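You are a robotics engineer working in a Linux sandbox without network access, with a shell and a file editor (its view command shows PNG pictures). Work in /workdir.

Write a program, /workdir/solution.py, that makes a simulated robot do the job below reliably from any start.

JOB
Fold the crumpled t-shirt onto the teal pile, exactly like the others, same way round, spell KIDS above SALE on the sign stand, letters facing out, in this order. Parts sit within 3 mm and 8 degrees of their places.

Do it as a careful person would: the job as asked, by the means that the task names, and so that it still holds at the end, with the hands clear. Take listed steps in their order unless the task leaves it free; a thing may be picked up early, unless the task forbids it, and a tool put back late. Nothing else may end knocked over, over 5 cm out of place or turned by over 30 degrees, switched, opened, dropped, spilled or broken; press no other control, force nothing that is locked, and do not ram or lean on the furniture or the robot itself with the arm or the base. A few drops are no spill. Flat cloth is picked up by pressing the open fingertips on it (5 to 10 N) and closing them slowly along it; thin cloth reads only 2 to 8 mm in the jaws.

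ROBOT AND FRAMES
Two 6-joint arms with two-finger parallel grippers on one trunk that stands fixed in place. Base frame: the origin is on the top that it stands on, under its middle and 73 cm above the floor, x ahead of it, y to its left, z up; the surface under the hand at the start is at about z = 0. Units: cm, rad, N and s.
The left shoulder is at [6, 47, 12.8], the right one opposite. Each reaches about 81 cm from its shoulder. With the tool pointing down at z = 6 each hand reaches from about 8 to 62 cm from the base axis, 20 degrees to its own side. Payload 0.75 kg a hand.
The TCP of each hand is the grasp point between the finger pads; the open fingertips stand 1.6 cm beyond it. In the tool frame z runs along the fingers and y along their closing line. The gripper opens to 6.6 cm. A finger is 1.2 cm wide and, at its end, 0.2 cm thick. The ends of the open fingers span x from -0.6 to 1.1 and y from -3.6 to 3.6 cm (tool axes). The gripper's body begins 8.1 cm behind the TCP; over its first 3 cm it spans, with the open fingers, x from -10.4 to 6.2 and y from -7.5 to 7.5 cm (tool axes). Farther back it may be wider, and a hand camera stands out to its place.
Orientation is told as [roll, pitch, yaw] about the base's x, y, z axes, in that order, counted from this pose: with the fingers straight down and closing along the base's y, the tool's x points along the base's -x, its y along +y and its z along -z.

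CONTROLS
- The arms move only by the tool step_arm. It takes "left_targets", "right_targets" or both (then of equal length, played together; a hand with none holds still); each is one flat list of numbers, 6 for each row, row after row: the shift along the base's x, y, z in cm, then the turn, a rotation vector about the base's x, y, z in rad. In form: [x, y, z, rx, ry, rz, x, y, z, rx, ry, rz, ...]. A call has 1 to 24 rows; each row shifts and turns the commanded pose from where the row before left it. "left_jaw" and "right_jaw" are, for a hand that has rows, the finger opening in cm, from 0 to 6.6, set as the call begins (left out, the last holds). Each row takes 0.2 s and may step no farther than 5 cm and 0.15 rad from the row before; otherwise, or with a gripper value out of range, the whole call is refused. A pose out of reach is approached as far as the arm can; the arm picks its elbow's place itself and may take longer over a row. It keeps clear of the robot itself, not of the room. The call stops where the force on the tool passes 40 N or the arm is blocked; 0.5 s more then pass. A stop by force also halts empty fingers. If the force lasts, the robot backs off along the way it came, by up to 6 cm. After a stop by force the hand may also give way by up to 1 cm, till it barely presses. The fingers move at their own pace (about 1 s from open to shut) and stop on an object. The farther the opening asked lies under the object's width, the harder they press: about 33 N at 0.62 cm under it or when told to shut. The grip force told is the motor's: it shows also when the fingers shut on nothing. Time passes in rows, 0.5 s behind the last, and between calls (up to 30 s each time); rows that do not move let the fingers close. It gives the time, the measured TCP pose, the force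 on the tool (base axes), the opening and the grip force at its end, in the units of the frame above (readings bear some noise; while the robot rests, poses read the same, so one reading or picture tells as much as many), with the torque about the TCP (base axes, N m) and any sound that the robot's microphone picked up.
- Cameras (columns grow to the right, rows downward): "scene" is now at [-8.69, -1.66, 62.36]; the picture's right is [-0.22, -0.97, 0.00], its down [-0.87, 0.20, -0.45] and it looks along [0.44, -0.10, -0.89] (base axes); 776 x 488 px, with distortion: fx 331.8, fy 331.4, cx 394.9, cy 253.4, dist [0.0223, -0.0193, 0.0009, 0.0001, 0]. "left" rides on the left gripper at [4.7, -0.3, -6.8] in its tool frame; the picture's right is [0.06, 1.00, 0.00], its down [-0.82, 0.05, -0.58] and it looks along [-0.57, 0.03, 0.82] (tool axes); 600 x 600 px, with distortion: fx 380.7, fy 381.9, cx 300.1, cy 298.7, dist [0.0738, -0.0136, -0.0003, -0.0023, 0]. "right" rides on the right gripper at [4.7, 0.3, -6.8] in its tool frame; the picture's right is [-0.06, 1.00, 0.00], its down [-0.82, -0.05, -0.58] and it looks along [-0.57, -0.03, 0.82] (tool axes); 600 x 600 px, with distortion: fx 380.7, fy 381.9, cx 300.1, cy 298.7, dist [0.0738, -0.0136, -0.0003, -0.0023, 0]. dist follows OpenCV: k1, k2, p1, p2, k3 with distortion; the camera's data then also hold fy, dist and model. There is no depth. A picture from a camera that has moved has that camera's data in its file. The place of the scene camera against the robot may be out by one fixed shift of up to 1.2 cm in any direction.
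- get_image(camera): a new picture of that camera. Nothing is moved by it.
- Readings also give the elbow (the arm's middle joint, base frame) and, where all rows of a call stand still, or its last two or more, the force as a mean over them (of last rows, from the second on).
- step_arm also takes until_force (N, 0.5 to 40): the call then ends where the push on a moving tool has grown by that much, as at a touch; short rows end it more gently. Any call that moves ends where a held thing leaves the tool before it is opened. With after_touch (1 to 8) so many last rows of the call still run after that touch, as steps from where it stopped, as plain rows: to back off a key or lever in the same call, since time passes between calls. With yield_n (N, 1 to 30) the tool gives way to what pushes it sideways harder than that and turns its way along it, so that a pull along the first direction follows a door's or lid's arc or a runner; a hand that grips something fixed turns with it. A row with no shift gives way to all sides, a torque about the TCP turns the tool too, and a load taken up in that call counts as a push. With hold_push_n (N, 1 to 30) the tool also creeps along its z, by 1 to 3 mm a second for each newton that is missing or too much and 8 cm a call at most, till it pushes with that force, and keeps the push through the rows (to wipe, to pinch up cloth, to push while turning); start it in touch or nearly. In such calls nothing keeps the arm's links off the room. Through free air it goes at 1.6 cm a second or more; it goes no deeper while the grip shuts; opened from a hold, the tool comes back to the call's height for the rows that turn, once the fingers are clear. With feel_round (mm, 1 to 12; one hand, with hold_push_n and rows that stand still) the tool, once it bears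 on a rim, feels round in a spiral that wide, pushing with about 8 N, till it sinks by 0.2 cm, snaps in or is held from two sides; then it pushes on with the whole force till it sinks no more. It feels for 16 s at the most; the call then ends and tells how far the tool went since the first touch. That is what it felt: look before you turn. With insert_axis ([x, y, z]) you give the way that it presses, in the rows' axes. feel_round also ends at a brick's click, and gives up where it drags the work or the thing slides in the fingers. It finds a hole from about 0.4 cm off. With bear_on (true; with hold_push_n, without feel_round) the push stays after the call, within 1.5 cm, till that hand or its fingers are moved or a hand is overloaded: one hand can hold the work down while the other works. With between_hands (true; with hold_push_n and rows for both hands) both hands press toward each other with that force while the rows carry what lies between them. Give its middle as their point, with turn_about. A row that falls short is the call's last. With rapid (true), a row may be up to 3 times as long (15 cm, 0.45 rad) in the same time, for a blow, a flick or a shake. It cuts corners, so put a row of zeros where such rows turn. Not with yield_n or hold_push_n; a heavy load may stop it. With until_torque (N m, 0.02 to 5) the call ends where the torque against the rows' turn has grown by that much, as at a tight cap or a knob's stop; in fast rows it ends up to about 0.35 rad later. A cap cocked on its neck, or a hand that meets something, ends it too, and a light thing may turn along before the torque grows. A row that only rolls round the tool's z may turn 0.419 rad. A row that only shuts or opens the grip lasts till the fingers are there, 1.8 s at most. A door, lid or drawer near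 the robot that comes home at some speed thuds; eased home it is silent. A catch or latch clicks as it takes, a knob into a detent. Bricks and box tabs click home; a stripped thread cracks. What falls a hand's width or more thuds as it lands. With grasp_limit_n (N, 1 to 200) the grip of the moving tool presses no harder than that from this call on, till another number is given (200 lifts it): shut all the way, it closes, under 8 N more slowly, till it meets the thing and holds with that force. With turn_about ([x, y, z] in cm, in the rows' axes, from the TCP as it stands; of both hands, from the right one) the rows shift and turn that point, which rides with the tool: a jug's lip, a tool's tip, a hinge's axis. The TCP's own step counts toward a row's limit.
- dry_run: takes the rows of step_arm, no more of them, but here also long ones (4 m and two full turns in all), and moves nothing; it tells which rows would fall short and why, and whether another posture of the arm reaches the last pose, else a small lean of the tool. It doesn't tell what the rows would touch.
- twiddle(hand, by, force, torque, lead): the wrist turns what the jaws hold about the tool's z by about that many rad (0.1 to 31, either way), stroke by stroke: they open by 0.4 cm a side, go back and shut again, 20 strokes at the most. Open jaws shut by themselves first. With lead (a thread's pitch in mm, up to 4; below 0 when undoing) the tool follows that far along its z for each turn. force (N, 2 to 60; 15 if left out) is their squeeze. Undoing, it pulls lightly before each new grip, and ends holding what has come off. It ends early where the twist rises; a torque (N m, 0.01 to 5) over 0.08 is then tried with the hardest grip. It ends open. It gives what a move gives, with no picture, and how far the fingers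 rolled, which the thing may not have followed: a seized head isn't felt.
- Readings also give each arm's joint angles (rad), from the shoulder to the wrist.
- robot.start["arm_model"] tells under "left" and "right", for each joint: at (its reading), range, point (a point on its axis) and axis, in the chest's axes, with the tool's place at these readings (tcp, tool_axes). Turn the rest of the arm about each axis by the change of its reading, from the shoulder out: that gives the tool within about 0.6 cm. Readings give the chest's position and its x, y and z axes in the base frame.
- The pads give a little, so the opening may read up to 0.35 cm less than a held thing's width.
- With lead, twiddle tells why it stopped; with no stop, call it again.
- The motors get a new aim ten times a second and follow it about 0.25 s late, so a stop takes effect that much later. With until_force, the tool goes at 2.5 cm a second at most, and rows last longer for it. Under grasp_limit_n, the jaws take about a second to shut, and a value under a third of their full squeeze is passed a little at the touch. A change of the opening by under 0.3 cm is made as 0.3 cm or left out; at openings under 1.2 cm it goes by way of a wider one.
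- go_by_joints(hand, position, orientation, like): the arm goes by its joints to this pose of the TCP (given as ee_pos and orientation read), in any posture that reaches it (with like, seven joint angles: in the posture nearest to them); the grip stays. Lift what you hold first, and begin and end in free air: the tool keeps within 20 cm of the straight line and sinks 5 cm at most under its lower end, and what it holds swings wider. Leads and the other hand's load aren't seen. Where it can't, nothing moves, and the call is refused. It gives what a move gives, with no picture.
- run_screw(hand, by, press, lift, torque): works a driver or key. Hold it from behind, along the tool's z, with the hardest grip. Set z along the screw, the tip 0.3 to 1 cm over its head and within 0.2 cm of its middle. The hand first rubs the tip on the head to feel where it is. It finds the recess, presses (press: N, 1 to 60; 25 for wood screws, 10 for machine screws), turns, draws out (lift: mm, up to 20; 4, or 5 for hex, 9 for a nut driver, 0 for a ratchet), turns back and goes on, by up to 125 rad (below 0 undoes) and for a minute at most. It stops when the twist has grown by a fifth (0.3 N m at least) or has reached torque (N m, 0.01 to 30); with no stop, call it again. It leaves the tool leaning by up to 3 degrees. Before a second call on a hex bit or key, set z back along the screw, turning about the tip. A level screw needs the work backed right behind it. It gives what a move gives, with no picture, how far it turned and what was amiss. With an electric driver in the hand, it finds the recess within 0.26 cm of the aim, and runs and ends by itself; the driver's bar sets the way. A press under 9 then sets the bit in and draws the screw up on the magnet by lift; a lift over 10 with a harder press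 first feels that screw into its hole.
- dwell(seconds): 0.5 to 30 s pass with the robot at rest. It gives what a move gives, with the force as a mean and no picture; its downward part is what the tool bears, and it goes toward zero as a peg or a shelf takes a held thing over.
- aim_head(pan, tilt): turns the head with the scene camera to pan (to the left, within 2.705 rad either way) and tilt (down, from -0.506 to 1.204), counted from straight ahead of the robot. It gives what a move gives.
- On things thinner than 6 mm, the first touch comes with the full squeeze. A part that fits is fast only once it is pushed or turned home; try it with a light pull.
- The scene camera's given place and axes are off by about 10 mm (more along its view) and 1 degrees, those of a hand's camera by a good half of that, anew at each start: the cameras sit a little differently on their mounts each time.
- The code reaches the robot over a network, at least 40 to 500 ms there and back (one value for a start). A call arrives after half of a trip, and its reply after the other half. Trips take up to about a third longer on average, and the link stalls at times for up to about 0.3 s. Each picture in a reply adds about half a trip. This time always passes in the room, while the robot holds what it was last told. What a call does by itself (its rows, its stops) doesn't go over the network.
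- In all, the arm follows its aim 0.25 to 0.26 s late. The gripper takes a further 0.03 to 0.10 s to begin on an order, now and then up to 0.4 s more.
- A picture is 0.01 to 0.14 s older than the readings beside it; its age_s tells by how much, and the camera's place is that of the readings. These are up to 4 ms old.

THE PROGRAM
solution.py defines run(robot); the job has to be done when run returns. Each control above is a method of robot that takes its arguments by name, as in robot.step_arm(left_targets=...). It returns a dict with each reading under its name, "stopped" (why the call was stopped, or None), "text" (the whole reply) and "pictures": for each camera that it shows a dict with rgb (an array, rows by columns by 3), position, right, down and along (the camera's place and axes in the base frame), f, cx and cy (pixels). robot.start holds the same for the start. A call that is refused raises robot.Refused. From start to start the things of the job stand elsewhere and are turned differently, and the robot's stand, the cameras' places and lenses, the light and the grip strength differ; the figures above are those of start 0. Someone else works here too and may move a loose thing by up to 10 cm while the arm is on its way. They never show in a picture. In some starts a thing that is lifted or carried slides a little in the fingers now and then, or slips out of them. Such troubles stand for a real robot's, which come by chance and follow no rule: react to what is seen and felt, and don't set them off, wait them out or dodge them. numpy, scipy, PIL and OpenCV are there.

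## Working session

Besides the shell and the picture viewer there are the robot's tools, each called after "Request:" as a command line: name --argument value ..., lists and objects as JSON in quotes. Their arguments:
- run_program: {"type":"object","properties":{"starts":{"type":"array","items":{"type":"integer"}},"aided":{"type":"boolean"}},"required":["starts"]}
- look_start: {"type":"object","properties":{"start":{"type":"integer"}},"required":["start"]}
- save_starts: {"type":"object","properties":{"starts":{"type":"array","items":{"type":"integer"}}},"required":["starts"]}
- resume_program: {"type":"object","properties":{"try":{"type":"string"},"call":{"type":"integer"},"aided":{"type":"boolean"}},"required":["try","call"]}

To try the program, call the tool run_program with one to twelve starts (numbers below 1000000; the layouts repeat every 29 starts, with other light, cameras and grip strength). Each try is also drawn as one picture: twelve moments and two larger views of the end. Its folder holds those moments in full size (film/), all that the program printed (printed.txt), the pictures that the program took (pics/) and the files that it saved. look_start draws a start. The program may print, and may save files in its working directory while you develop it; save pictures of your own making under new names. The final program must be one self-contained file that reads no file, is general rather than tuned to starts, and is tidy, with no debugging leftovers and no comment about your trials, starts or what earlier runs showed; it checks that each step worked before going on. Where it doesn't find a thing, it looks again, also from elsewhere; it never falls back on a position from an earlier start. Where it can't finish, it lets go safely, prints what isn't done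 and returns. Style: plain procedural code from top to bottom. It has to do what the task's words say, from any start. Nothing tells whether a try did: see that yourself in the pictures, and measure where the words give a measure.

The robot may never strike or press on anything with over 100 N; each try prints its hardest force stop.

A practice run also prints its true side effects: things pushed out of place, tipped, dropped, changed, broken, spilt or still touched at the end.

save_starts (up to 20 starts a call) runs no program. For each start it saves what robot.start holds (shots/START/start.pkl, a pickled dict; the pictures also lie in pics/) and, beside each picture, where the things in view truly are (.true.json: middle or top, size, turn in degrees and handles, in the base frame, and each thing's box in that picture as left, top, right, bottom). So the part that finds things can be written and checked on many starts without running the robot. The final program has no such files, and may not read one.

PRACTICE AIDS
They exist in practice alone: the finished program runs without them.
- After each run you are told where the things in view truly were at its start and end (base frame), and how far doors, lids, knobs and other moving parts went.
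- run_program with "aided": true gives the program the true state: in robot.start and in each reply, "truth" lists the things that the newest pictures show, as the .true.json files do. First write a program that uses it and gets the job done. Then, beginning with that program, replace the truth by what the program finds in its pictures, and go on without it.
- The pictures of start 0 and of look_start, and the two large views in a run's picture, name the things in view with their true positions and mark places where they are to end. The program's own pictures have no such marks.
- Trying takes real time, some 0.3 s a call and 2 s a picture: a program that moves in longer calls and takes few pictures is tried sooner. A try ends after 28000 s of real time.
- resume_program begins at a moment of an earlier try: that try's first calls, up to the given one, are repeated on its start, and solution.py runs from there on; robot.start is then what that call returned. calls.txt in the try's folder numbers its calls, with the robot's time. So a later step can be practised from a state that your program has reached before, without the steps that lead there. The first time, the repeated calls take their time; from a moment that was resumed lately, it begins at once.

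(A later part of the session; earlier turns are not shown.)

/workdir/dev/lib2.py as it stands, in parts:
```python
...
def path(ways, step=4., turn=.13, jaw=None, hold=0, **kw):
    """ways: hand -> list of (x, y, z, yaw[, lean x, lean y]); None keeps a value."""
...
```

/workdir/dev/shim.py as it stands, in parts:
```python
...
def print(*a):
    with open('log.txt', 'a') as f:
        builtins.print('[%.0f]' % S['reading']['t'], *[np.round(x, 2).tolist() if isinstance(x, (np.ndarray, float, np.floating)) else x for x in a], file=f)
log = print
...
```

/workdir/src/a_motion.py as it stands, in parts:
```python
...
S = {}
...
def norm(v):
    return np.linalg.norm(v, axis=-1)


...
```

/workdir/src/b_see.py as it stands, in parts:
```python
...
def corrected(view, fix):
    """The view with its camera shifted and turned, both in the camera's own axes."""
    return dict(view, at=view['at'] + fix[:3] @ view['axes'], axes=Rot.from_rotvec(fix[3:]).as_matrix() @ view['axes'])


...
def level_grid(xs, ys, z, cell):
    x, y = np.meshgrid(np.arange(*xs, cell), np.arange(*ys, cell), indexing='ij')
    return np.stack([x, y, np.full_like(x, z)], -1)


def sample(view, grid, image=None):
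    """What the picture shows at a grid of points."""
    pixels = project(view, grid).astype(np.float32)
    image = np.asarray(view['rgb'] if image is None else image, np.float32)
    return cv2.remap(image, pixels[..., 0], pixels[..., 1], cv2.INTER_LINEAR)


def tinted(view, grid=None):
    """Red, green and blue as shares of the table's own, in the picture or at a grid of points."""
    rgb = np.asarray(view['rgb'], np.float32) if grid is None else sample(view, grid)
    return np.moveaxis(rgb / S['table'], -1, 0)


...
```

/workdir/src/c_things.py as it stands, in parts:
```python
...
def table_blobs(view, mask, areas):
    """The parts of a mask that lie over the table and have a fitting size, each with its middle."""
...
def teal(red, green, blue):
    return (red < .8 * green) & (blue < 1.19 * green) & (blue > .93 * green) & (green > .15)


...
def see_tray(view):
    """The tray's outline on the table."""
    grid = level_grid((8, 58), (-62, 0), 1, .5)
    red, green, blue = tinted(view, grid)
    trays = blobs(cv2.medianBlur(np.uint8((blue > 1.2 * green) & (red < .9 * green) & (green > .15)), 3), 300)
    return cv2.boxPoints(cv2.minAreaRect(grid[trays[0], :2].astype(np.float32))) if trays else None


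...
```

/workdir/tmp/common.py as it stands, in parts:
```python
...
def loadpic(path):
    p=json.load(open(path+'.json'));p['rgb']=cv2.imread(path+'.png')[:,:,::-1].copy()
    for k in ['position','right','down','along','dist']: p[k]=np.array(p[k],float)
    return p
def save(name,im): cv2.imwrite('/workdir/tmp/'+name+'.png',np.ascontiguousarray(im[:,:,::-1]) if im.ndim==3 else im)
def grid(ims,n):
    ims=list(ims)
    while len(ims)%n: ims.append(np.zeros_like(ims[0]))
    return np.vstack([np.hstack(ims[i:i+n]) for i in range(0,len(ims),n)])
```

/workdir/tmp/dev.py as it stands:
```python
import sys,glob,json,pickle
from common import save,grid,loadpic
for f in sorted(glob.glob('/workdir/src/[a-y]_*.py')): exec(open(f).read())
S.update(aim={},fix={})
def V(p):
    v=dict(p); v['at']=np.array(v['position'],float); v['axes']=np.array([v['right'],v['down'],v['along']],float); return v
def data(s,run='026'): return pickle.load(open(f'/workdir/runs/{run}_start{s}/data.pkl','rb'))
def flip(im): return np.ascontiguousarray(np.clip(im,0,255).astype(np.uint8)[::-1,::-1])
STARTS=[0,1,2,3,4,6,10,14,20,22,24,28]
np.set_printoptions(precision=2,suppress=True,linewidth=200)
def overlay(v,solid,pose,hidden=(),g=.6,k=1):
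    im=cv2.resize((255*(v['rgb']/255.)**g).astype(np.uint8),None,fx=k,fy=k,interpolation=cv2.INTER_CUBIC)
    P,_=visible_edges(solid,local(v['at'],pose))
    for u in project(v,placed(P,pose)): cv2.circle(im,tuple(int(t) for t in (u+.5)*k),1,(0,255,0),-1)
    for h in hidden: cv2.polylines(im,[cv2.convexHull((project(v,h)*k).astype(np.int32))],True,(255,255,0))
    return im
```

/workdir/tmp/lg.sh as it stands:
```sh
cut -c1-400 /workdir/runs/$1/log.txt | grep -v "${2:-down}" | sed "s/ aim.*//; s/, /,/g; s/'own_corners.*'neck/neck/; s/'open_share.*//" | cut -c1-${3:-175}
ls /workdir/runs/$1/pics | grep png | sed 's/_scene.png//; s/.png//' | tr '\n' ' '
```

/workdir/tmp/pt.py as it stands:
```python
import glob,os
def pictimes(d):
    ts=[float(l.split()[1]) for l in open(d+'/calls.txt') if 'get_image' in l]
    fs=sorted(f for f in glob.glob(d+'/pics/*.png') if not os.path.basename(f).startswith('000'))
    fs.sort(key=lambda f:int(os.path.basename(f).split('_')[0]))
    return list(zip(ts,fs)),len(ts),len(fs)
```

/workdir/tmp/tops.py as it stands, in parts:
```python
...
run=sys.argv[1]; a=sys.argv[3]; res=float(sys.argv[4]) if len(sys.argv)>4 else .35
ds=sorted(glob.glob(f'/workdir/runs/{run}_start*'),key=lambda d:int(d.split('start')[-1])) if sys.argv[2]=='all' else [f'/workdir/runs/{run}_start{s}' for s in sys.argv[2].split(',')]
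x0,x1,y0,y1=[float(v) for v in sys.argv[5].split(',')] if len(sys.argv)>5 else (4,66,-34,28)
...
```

View /workdir/tmp/m.png

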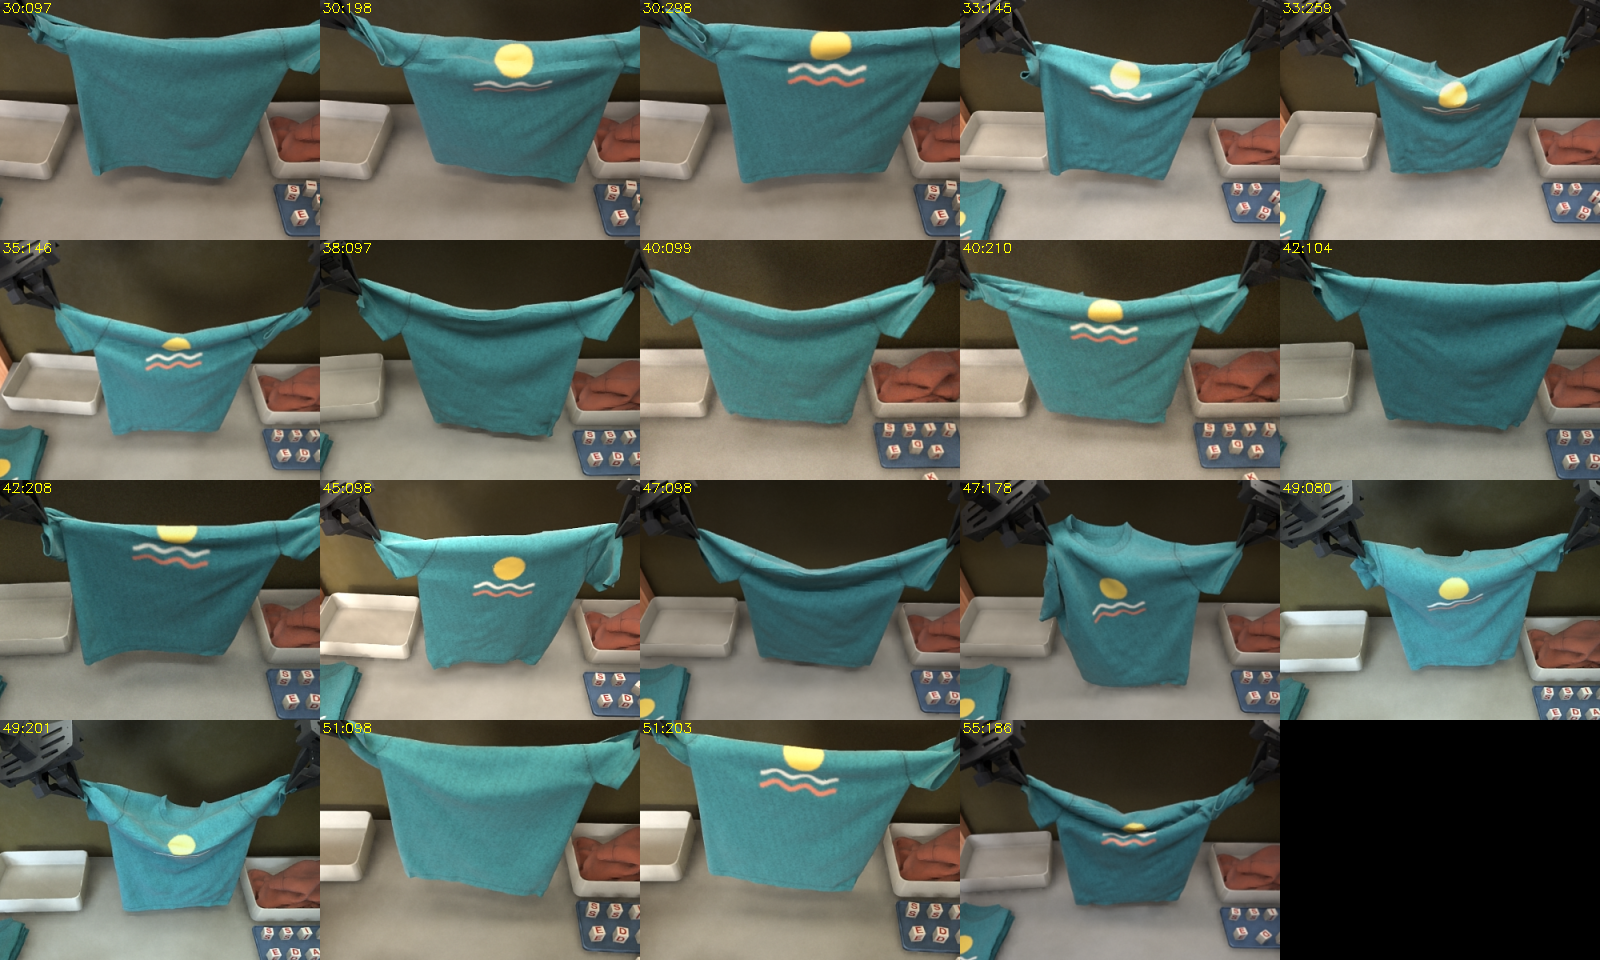

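```bash
cd /workdir/tmp && cat > t11.py <<'E'
import re,glob,os,sys
from dev import *
from pt import pictimes
from common import loadpic
run=sys.argv[1]; tag=sys.argv[2]; x0,x1,y0,y1=[float(v) for v in sys.argv[3].split(',')]; res=float(sys.argv[4]); z=float(sys.argv[5]); n=int(sys.argv[6]); off=int(sys.argv[7]) if len(sys.argv)>7 else 0
ims=[]
for d in sorted(glob.glob(f'/workdir/runs/{run}_start*')):
    if not os.path.exists(d+'/S.pkl'): continue
    P,a,b=pictimes(d); P=[p for p in P if 'scene' in p[1]]; fix=pickle.load(open(d+'/S.pkl','rb'))['fix']['scene']
    for l in open(d+'/log.txt'):
        if re.search(tag,l):
            t=int(l[1:l.index(']')]); i=min(range(len(P)),key=lambda i:abs(P[i][0]-t))+off; f=P[i][1]
            v=corrected(V(loadpic(f[:-4])),fix); im=flip(sample(v,level_grid((x0,x1),(y0,y1),z,res))); H,W=im.shape[:2]
            for x in range(-100,100,5):
                for y in range(-100,100,5): cv2.circle(im,(int(W-1-(y-y0)/res),int(H-1-(x-x0)/res)),1,(255,0,0) if y%10 or x%10 else (255,255,255),-1)
            cv2.putText(im,f'{d.split("start")[1]}:{os.path.basename(f)[:3]} t{t}',(2,12),0,.45,(255,255,0)); ims.append(im)
save('m',grid(ims,min(n,len(ims))))
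E
python t11.py 053 '] bundle' 36,70,-20,12 .09 1.5 5; grep -h -A1 '] bundle' ../runs/053_start*/log.txt | grep -v '^--' | cut -c1-120
```

```text
[326] bundle [51.9, -4.26, 0.0, 0.07] [21.61, 20.16] 0.98 1.9 [1.63, 1.37] 0.1
[326] sun 12.76 1.01
[512] bundle [51.5, -4.2, 0.0, 0.03] [21.83, 18.55] 1.0 0.76 [3.22, 0.85] -0.05
[512] sun 11.29 1.05
[316] bundle [52.73, -3.98, 0.0, 0.0] [23.45, 19.8] 0.99 1.26 [2.6, 1.21] 0.13
[316] sun 12.7 0.76
[500] bundle [53.07, 1.21, 0.0, 0.21] [21.71, 19.76] 0.99 0.97 [2.51, -0.32] -0.07
[500] sun 11.94 -0.05
[478] bundle [51.96, -2.97, 0.0, 0.14] [21.07, 19.45] 1.0 0.74 [1.63, 0.19] 0.1
[478] sun 12.48 -0.18
[278] bundle [52.63, -3.38, 0.0, 0.02] [23.04, 20.05] 0.99 1.83 [1.44, 0.33] -0.14
[278] sun 13.64 0.85
[404] bundle [53.08, -3.69, 0.0, -0.11] [23.67, 22.0] 0.99 0.74 [2.83, -0.75] -0.01
[404] sun 12.6 -0.72
[205] bundle [51.62, -4.4, 0.0, 0.07] [22.34, 22.09] 0.96 2.0 [1.29, 0.59] -0.13
[205] sun 13.46 1.04
[373] bundle [51.94, -4.04, 0.0, 0.14] [21.02, 19.71] 0.97 1.16 [2.14, 0.66] -0.02
[373] sun 11.97 0.71
[432] bundle [51.07, -0.19, 0.0, -0.02] [21.56, 19.7] 0.97 1.32 [2.07, -0.6] 0.08
[432] sun 12.3 -0.89
[400] bundle [52.87, -3.94, 0.0, 0.07] [23.77, 19.19] 0.99 0.77 [2.62, 0.22] -0.09
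[400] sun 12.85 0.54
```

View /workdir/tmp/m.png

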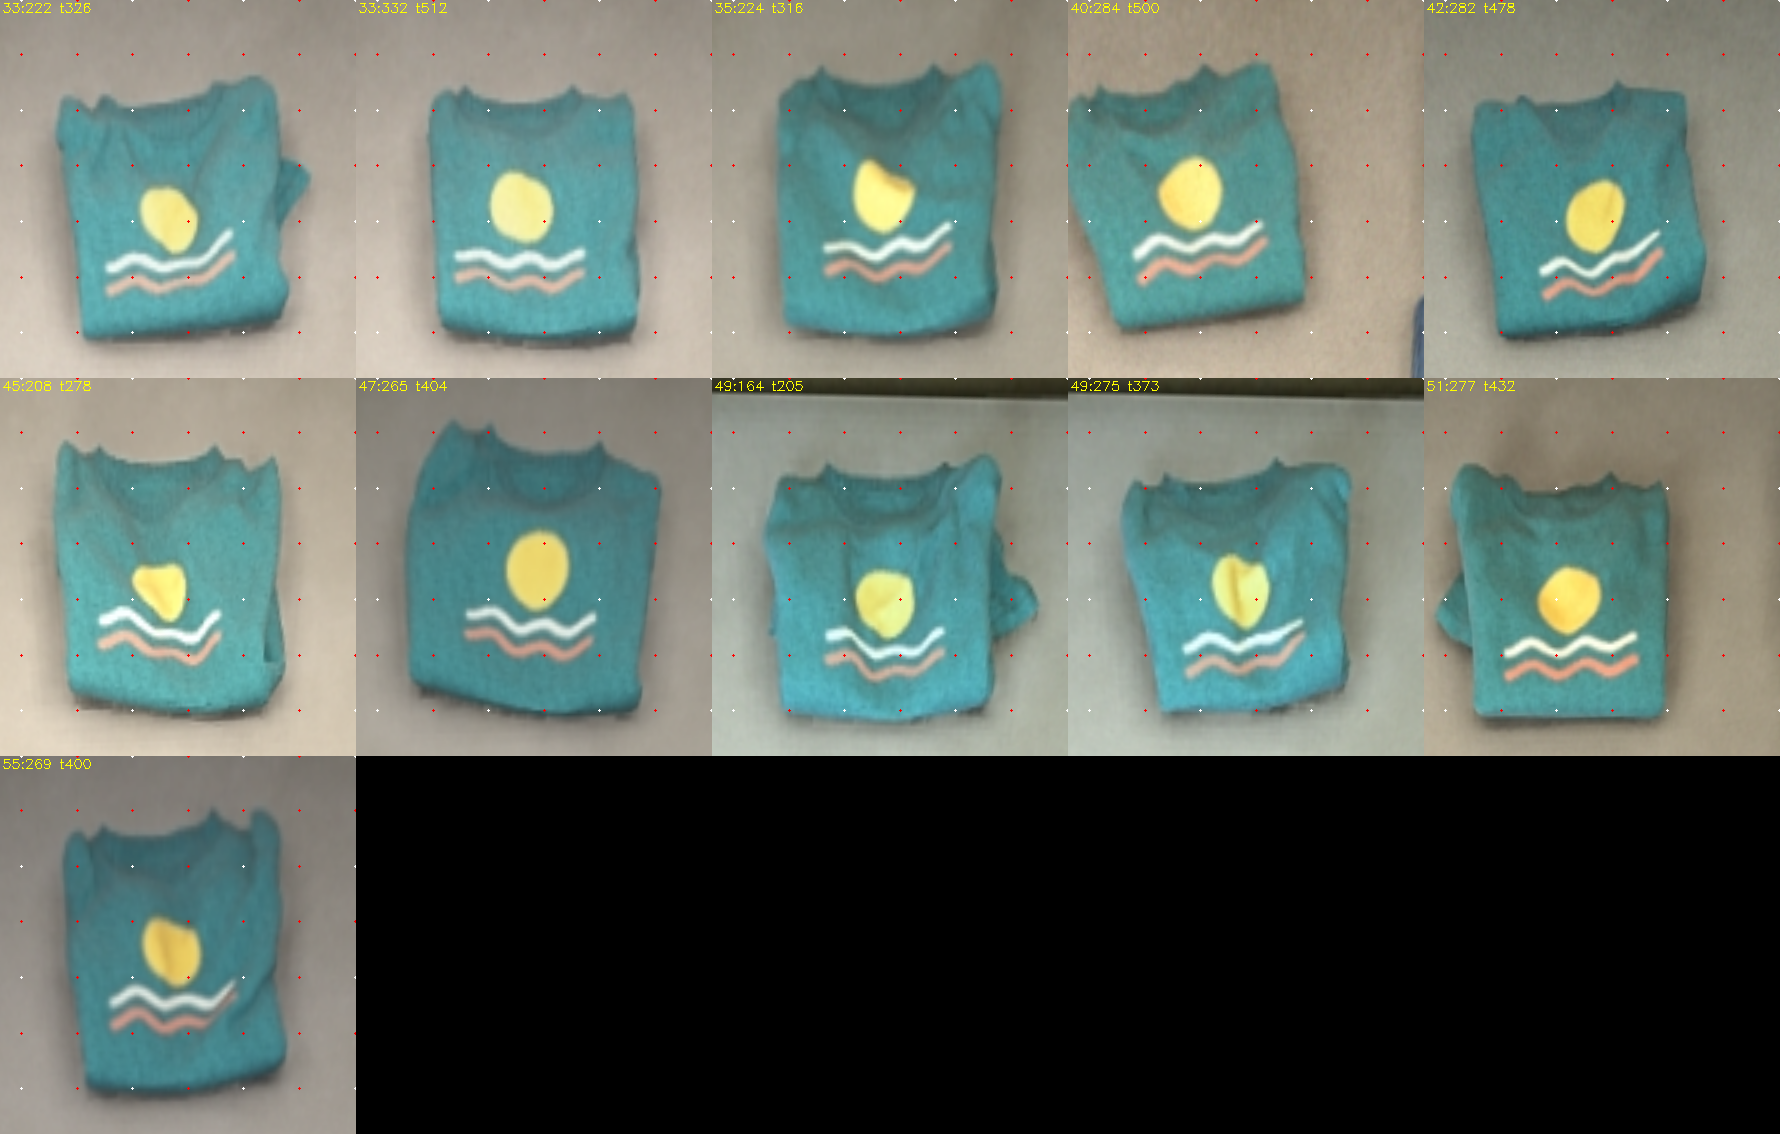

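```bash
cd /workdir && cat runs/053_start51/printed.txt | cut -c1-1500 | tail -30; grep -h "TRUE teal" runs/04[5-9]_start3/log.txt runs/05[0-2]_start3/log.txt | cut -c1-900 | tail -3
```

```text
[455] TRUE teal t {'centre': [36.5, -4.4, 6.4], 'corners': [[43.3, 6.8, 0.6], [28.9, 3.3, 12.4], [30.8, -13.5, 13.2], [46.6, -13.1, 1.0]], 'top_z': 14.5, 'own_corners': [[40.0, -3.4, 0.8], [37.6, -6.0, 4.2], [41.2, -9.2, 2.6], [36.2, 1.9, 5.0]], 'lies_open': 0.24, 'neck': [45.6, -2.3, 0.3]}
[456] TRUE teal t {'centre': [30.6, -4.6, 7.9], 'corners': [[37.8, 6.5, 2.9], [21.8, 3.3, 12.7], [23.6, -14.0, 13.2], [41.3, -12.9, 3.5]], 'top_z': 14.7, 'own_corners': [[36.3, -3.2, 5.4], [32.3, -6.0, 5.9], [37.0, -9.4, 6.1], [30.5, 1.7, 6.7]], 'lies_open': 0.25, 'neck': [38.8, -2.7, 1.3]}
[466] TRUE teal t {'centre': [24.7, -4.7, 5.5], 'corners': [[32.6, 7.2, 4.1], [13.8, 4.4, 6.4], [17.2, -16.0, 6.8], [36.7, -12.6, 5.8]], 'top_z': 8.0, 'own_corners': [[31.2, -2.8, 5.1], [27.2, -5.8, 4.9], [31.6, -9.0, 6.2], [24.8, 1.5, 5.4]], 'lies_open': 0.32, 'neck': [35.9, -1.8, 4.4]}
```

```bash
cd /workdir
grep -h "TRUE teal" runs/05[0-2]_start3/log.txt | cut -c1-900 | tail -3; cd tmp; python - <<'E'
import re,glob,os,sys
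from dev import *
from pt import pictimes
from common import loadpic
ims=[]
for s,t in ((35,371),(49,431),(51,488),(55,462)):
    d=f'/workdir/runs/053_start{s}'
    P,a,b=pictimes(d); P=[p for p in P if 'scene' in p[1]]; fix=pickle.load(open(d+'/S.pkl','rb'))['fix']['scene']
    i=min(range(len(P)),key=lambda i:abs(P[i][0]-t)); f=P[i][1]
    v=corrected(V(loadpic(f[:-4])),fix); im=flip(sample(v,level_grid((8,42),(-20,14),5.5,.075)))
    ims.append(im)
v=corrected(V(loadpic(d+'/pics/018_scene')),fix); ims.append(flip(sample(v,level_grid((15,49),(24,58),4.2,.075))))
for s in (35,49,51):
    f=sorted(glob.glob(f'/workdir/runs/053_start{s}/film/*'))[-1]; print(f, cv2.imread(f).shape)
save('m',grid(ims,3))
E
```

```text
/workdir/runs/053_start35/film/11_425s.png (400, 640, 3)
/workdir/runs/053_start49/film/11_477s.png (400, 640, 3)
/workdir/runs/053_start51/film/11_521s.png (400, 640, 3)
```

View /workdir/tmp/m.png

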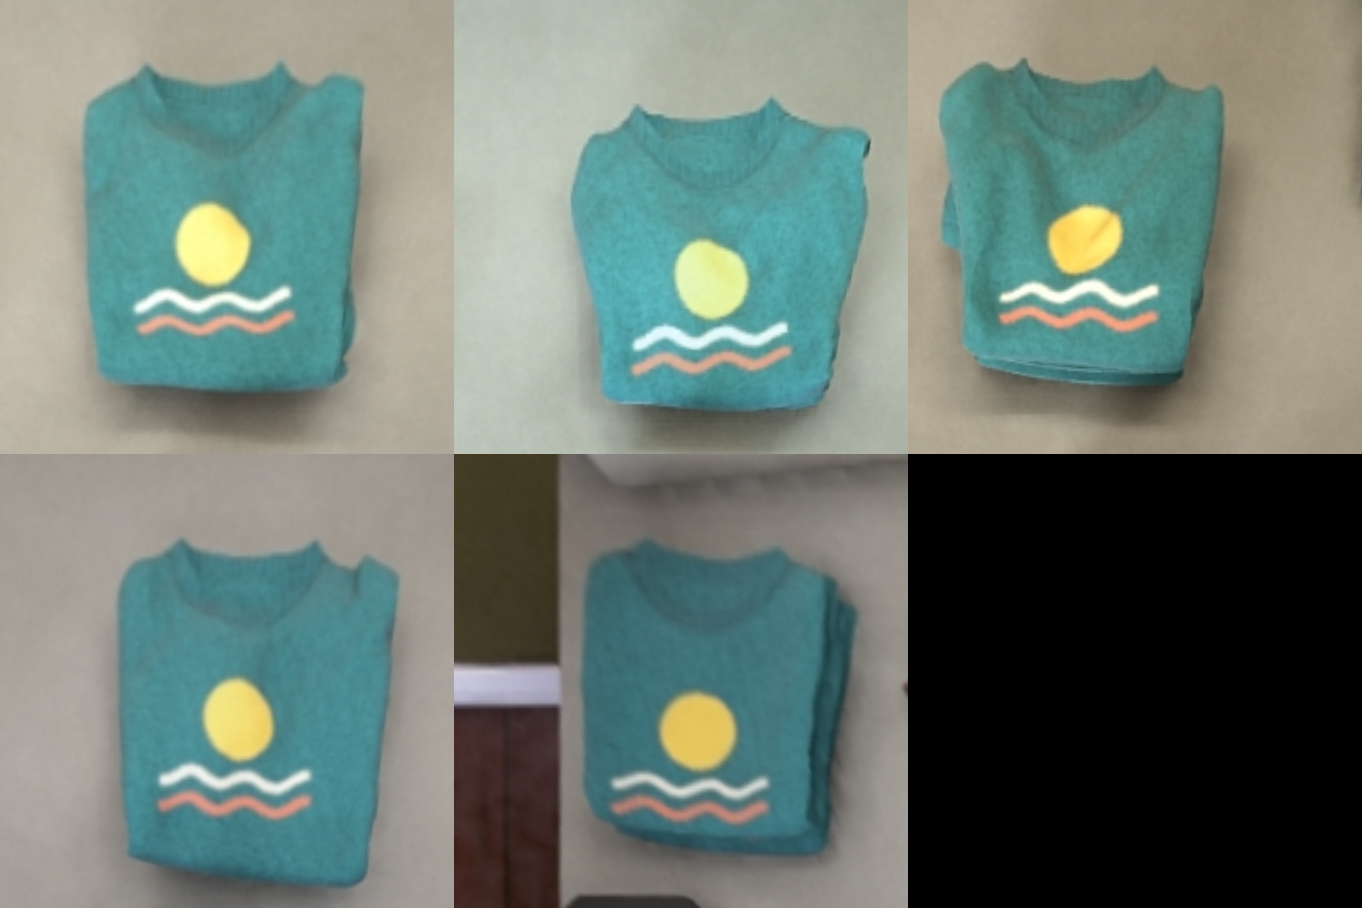

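```bash
cd /workdir/tmp; cat t3.py | head -12; python - <<'E'
import re,glob,os,sys
from dev import *
from pt import pictimes
from common import loadpic
for s in (30,33,35,38,40,42,45,47,49,51,55):
    d=f'/workdir/runs/053_start{s}'
    St=pickle.load(open(d+'/S.pkl','rb')); S.update(St)
    P,a,b=pictimes(d); P=[p for p in P if 'scene' in p[1]]
    last=None; out=[]
    for t,f in P[4:]:
        v=corrected(V(loadpic(f[:-4])),St['fix']['scene']); tr=see_tray(v)
        if tr is None or not 250<cv2.contourArea(tr)<400: continue
        c=tr.mean(0)
        if last is None or norm(c-last)>1.2: out.append((t,os.path.basename(f)[:3],np.round(c,1).tolist(),round(float(tr[:,1].max()),1))); last=c
    print(s,St['lane'],out)
d='/workdir/runs/053_start31'
print(os.listdir(d+'/pics'))
v=V(loadpic(d+'/pics/003_scene')); S['table']=np.median(sample(v, level_grid((10, 60), (-20, 20), 0, 1)), (0, 1)); print(S['table'])
v=V(loadpic(d+'/pics/018_scene'))
m=teal(*tinted(v))
print([ (b.sum(),c) for b,c in table_blobs(v,m,(50,2000))])
r,g,b=tinted(v,level_grid((25,40),(42,52),4,.5)); print(np.percentile(r/g,(10,50,90)),np.percentile(b/g,(10,50,90)),np.percentile(g,(10,50,90)))
save('m',np.hstack([v['rgb'],np.dstack([m*255]*3).astype(np.uint8)]))
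E
```

```text
from dev import *
import os
def pic(run,s,n):
    d=f'/workdir/runs/{run}_start{s}'
    P=pickle.load(open(d+'/S.pkl','rb')); S['table']=P['table']; S['pile']=P['pile']
    f=[f for f in glob.glob(d+'/pics/*scene.png') if int(f.split('/')[-1].split('_')[0])==n][0]
    v=corrected(V(loadpic(f[:-4])),P['fix']['scene'])
    globals()['VIEW']=v
    import dev; dev.look=lambda c: v
    return v
def print_pose(v,near,z):
    grid = level_grid((near[0]-13,near[0]+11), (near[1]-11,near[1]+11), z, .1)
30 -4.0 [(18.5, '018', [36.0, -37.20000076293945], -26.5)]
33 -4.0 [(18.0, '018', [36.5, -41.79999923706055], -32.5)]
35 -4.0 [(17.4, '018', [37.20000076293945, -43.20000076293945], -32.5)]
38 -4.0 [(24.6, '018', [38.0, -39.0], -28.0), (409.8, '224', [36.70000076293945, -36.900001525878906], -25.6), (426.1, '233', [35.0, -33.70000076293945], -22.0)]
40 -0.5 [(22.2, '018', [37.5, -33.5], -22.5), (453.3, '258', [36.29999923706055, -30.299999237060547], -19.1)]
42 -4.0 [(21.4, '018', [36.5, -38.20000076293945], -27.5)]
45 -4.0 [(16.4, '018', [36.0, -42.0], -31.0)]
47 -4.0 [(18.0, '018', [37.0, -42.79999923706055], -32.0)]
49 -4.0 [(16.2, '018', [31.200000762939453, -37.0], -26.5)]
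51 0.0 [(18.4, '018', [35.79999923706055, -33.20000076293945], -21.8)]
55 -4.0 [(19.5, '018', [37.0, -43.20000076293945], -32.5)]
['020_scene.png', '014_right.json', '023_scene.png', '000_scene.png', '010_scene.png', '000_left.json', '000_left.png', '007_scene.png', '020_scene.json', '027_scene.png', '000_scene.json', '013_left.json', '005_scene.png', '013_left.png', '027_scene.json', '005_scene.json', '003_scene.json', '003_scene.png', '000_right.png', '023_scene.json', '014_right.png', '007_scene.json', '018_scene.json', '018_scene.png', '010_scene.json', '000_right.json']
[166.   163.05 151.14]
[(np.int64(6836), array([33.91, 46.55])), (np.int64(5643), array([33.66, -4.16]))]
[0.53 0.57 1.11] [0.52 1.08 1.12] [0.67 0.78 1.26]
```

View /workdir/tmp/m.png

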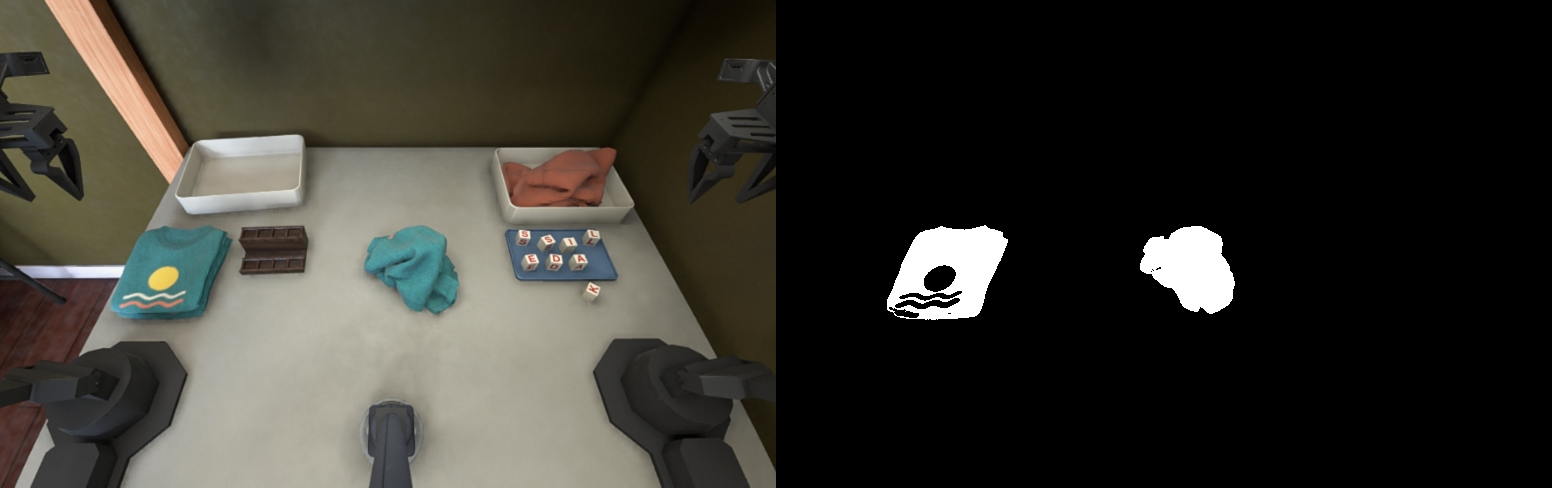

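```bash
cd /workdir/tmp; python tops2.py .25 0,66,-50,30 6 053:38:201,209,211,215,224,233 053:40:229,237,244,250,258,264; sh lg.sh 053_start38 "down\|sag" 130 | sed -n '/^\[3[4-9]/,/^\[45/p' | head -20; sh lg.sh 053_start40 "down\|sag" 130 | sed -n '/^\[39/,/^\[47/p' | head -20
```

```text
[349] nip left [33.6,0.47,1.93,-1.04,-0.0,-0.0] w 0.21 F [-0.6,1.4,7.0]
[359] hem [42.05,-15.48] -0.38 0.89
[377] nip right [40.37,-18.99,2.12,0.68,-0.0,-0.0] w 0.12 F [-2.0,1.2,6.8]
[387] hem [19.51,-13.11] -3.11 0.71
[404] nip right [36.11,-25.82,2.93,0.62,0.0,0.0] w 0.0 F [-1.5,-3.6,8.9]
[420] nip right [36.01,-24.11,2.98,0.64,-0.02,0.03] w 0.0 F [-0.8,-1.6,7.0]
[441] nip right [38.36,-17.42,2.4,1.36,-0.08,0.02] w 0.48 F [-0.7,1.2,8.3]
[452] hem [39.47,-14.3] -0.24 0.89
[392] nip left [45.81,13.38,1.83,-0.04,0.0,-0.03] w 0.35 F [-4.7,0.6,6.4]
[392] nip right [43.79,-13.94,1.93,-0.04,0.01,0.03] w 0.35 F [1.1,2.4,6.8]
[404] pose [15.83,-5.4,0.0,0.14] length 41.64 body 15.26 sleeves 21.73 19.81 tips [-41.44,7.57] [-41.7,-2.72]
[409] over left [56.55,4.21,3.25,0.02,0.08,-0.63] w 0.32 F [-9.5,5.8,0.3]
[409] over right [53.61,-2.84,3.09,-0.01,-0.07,0.64] w 0.32 F [-4.8,-3.4,1.1]
[427] nip left [27.02,15.26,1.99,0.15,0.01,-0.04] w 0.32 F [-1.8,4.8,8.0]
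[431] excess left -0.19
[431] over left [28.41,-4.72,2.94,0.14,-0.41,-0.11] w 0.32 F [-3.5,4.8,0.7]
[450] nip right [31.8,-18.76,2.71,0.13,-0.01,0.04] w 0.24 F [-3.4,-6.2,5.4]
[453] excess right 0.28
[453] over right [28.58,-6.26,3.11,0.14,-0.49,-0.01] w 0.24 F [-4.5,-4.3,2.5]
[463] strip [17.08,-5.28,0.0,0.18] 39.92 [8.5,8.4,8.2,7.7,7.3,7.0,6.9,6.8,8.7,9.3,9.4,9.5,9.6,9.7,9.5,9.1]
[478] nip left [20.32,1.43,1.98,-2.96,0.03,-0.18] w 0.45 F [-3.8,10.9,6.1]
```

View /workdir/tmp/m.png

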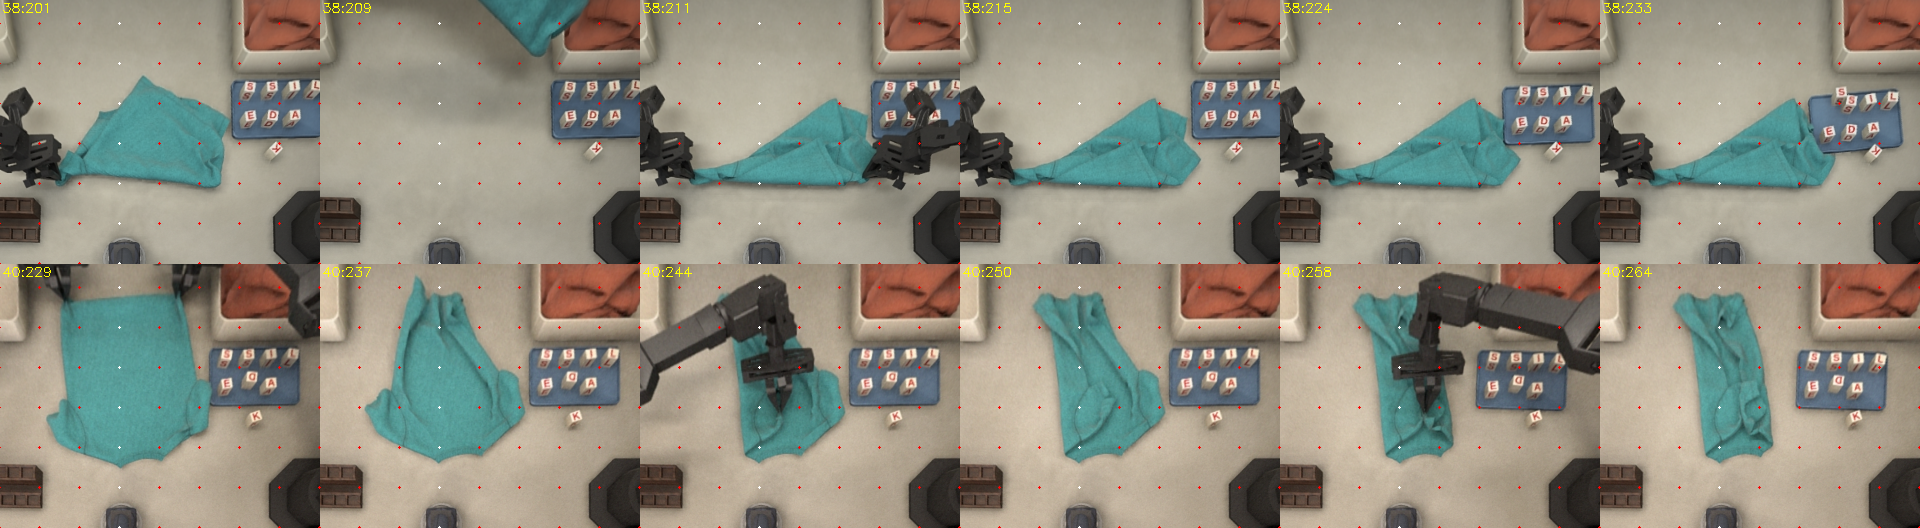

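```bash
cd /workdir/tmp; python t11.py 053 '] hem \[.* 0\.[0-9]+$' 8,62,-34,30 .36 .4 11; grep -h '] hem' ../runs/053_start{33,35,45,55}/log.txt | awk '{printf "%s %s|", $1, $NF}'
```

```text
[47] 0.61|[108] 0.78|[136] 0.71|[159] 0.56|[188] 0.91|[212] 0.97|[218] 0.97|[330] 0.69|[400] 0.99|[405] 0.99|[516] 0.71|[47] 0.61|[109] 0.82|[132] 0.73|[154] 0.57|[179] 0.86|[207] 0.99|[212] 1.0|[43] 0.61|[107] 0.84|[129] 1.0|[134] 1.0|[281] 0.75|[361] 0.88|[384] 0.71|[406] 0.9|[429] 0.81|[451] 0.89|[473] 0.83|[478] 0.83|[97] 0.62|[162] 0.77|[186] 0.65|[211] 0.55|[242] 0.89|[267] 0.98|[272] 0.98|
```

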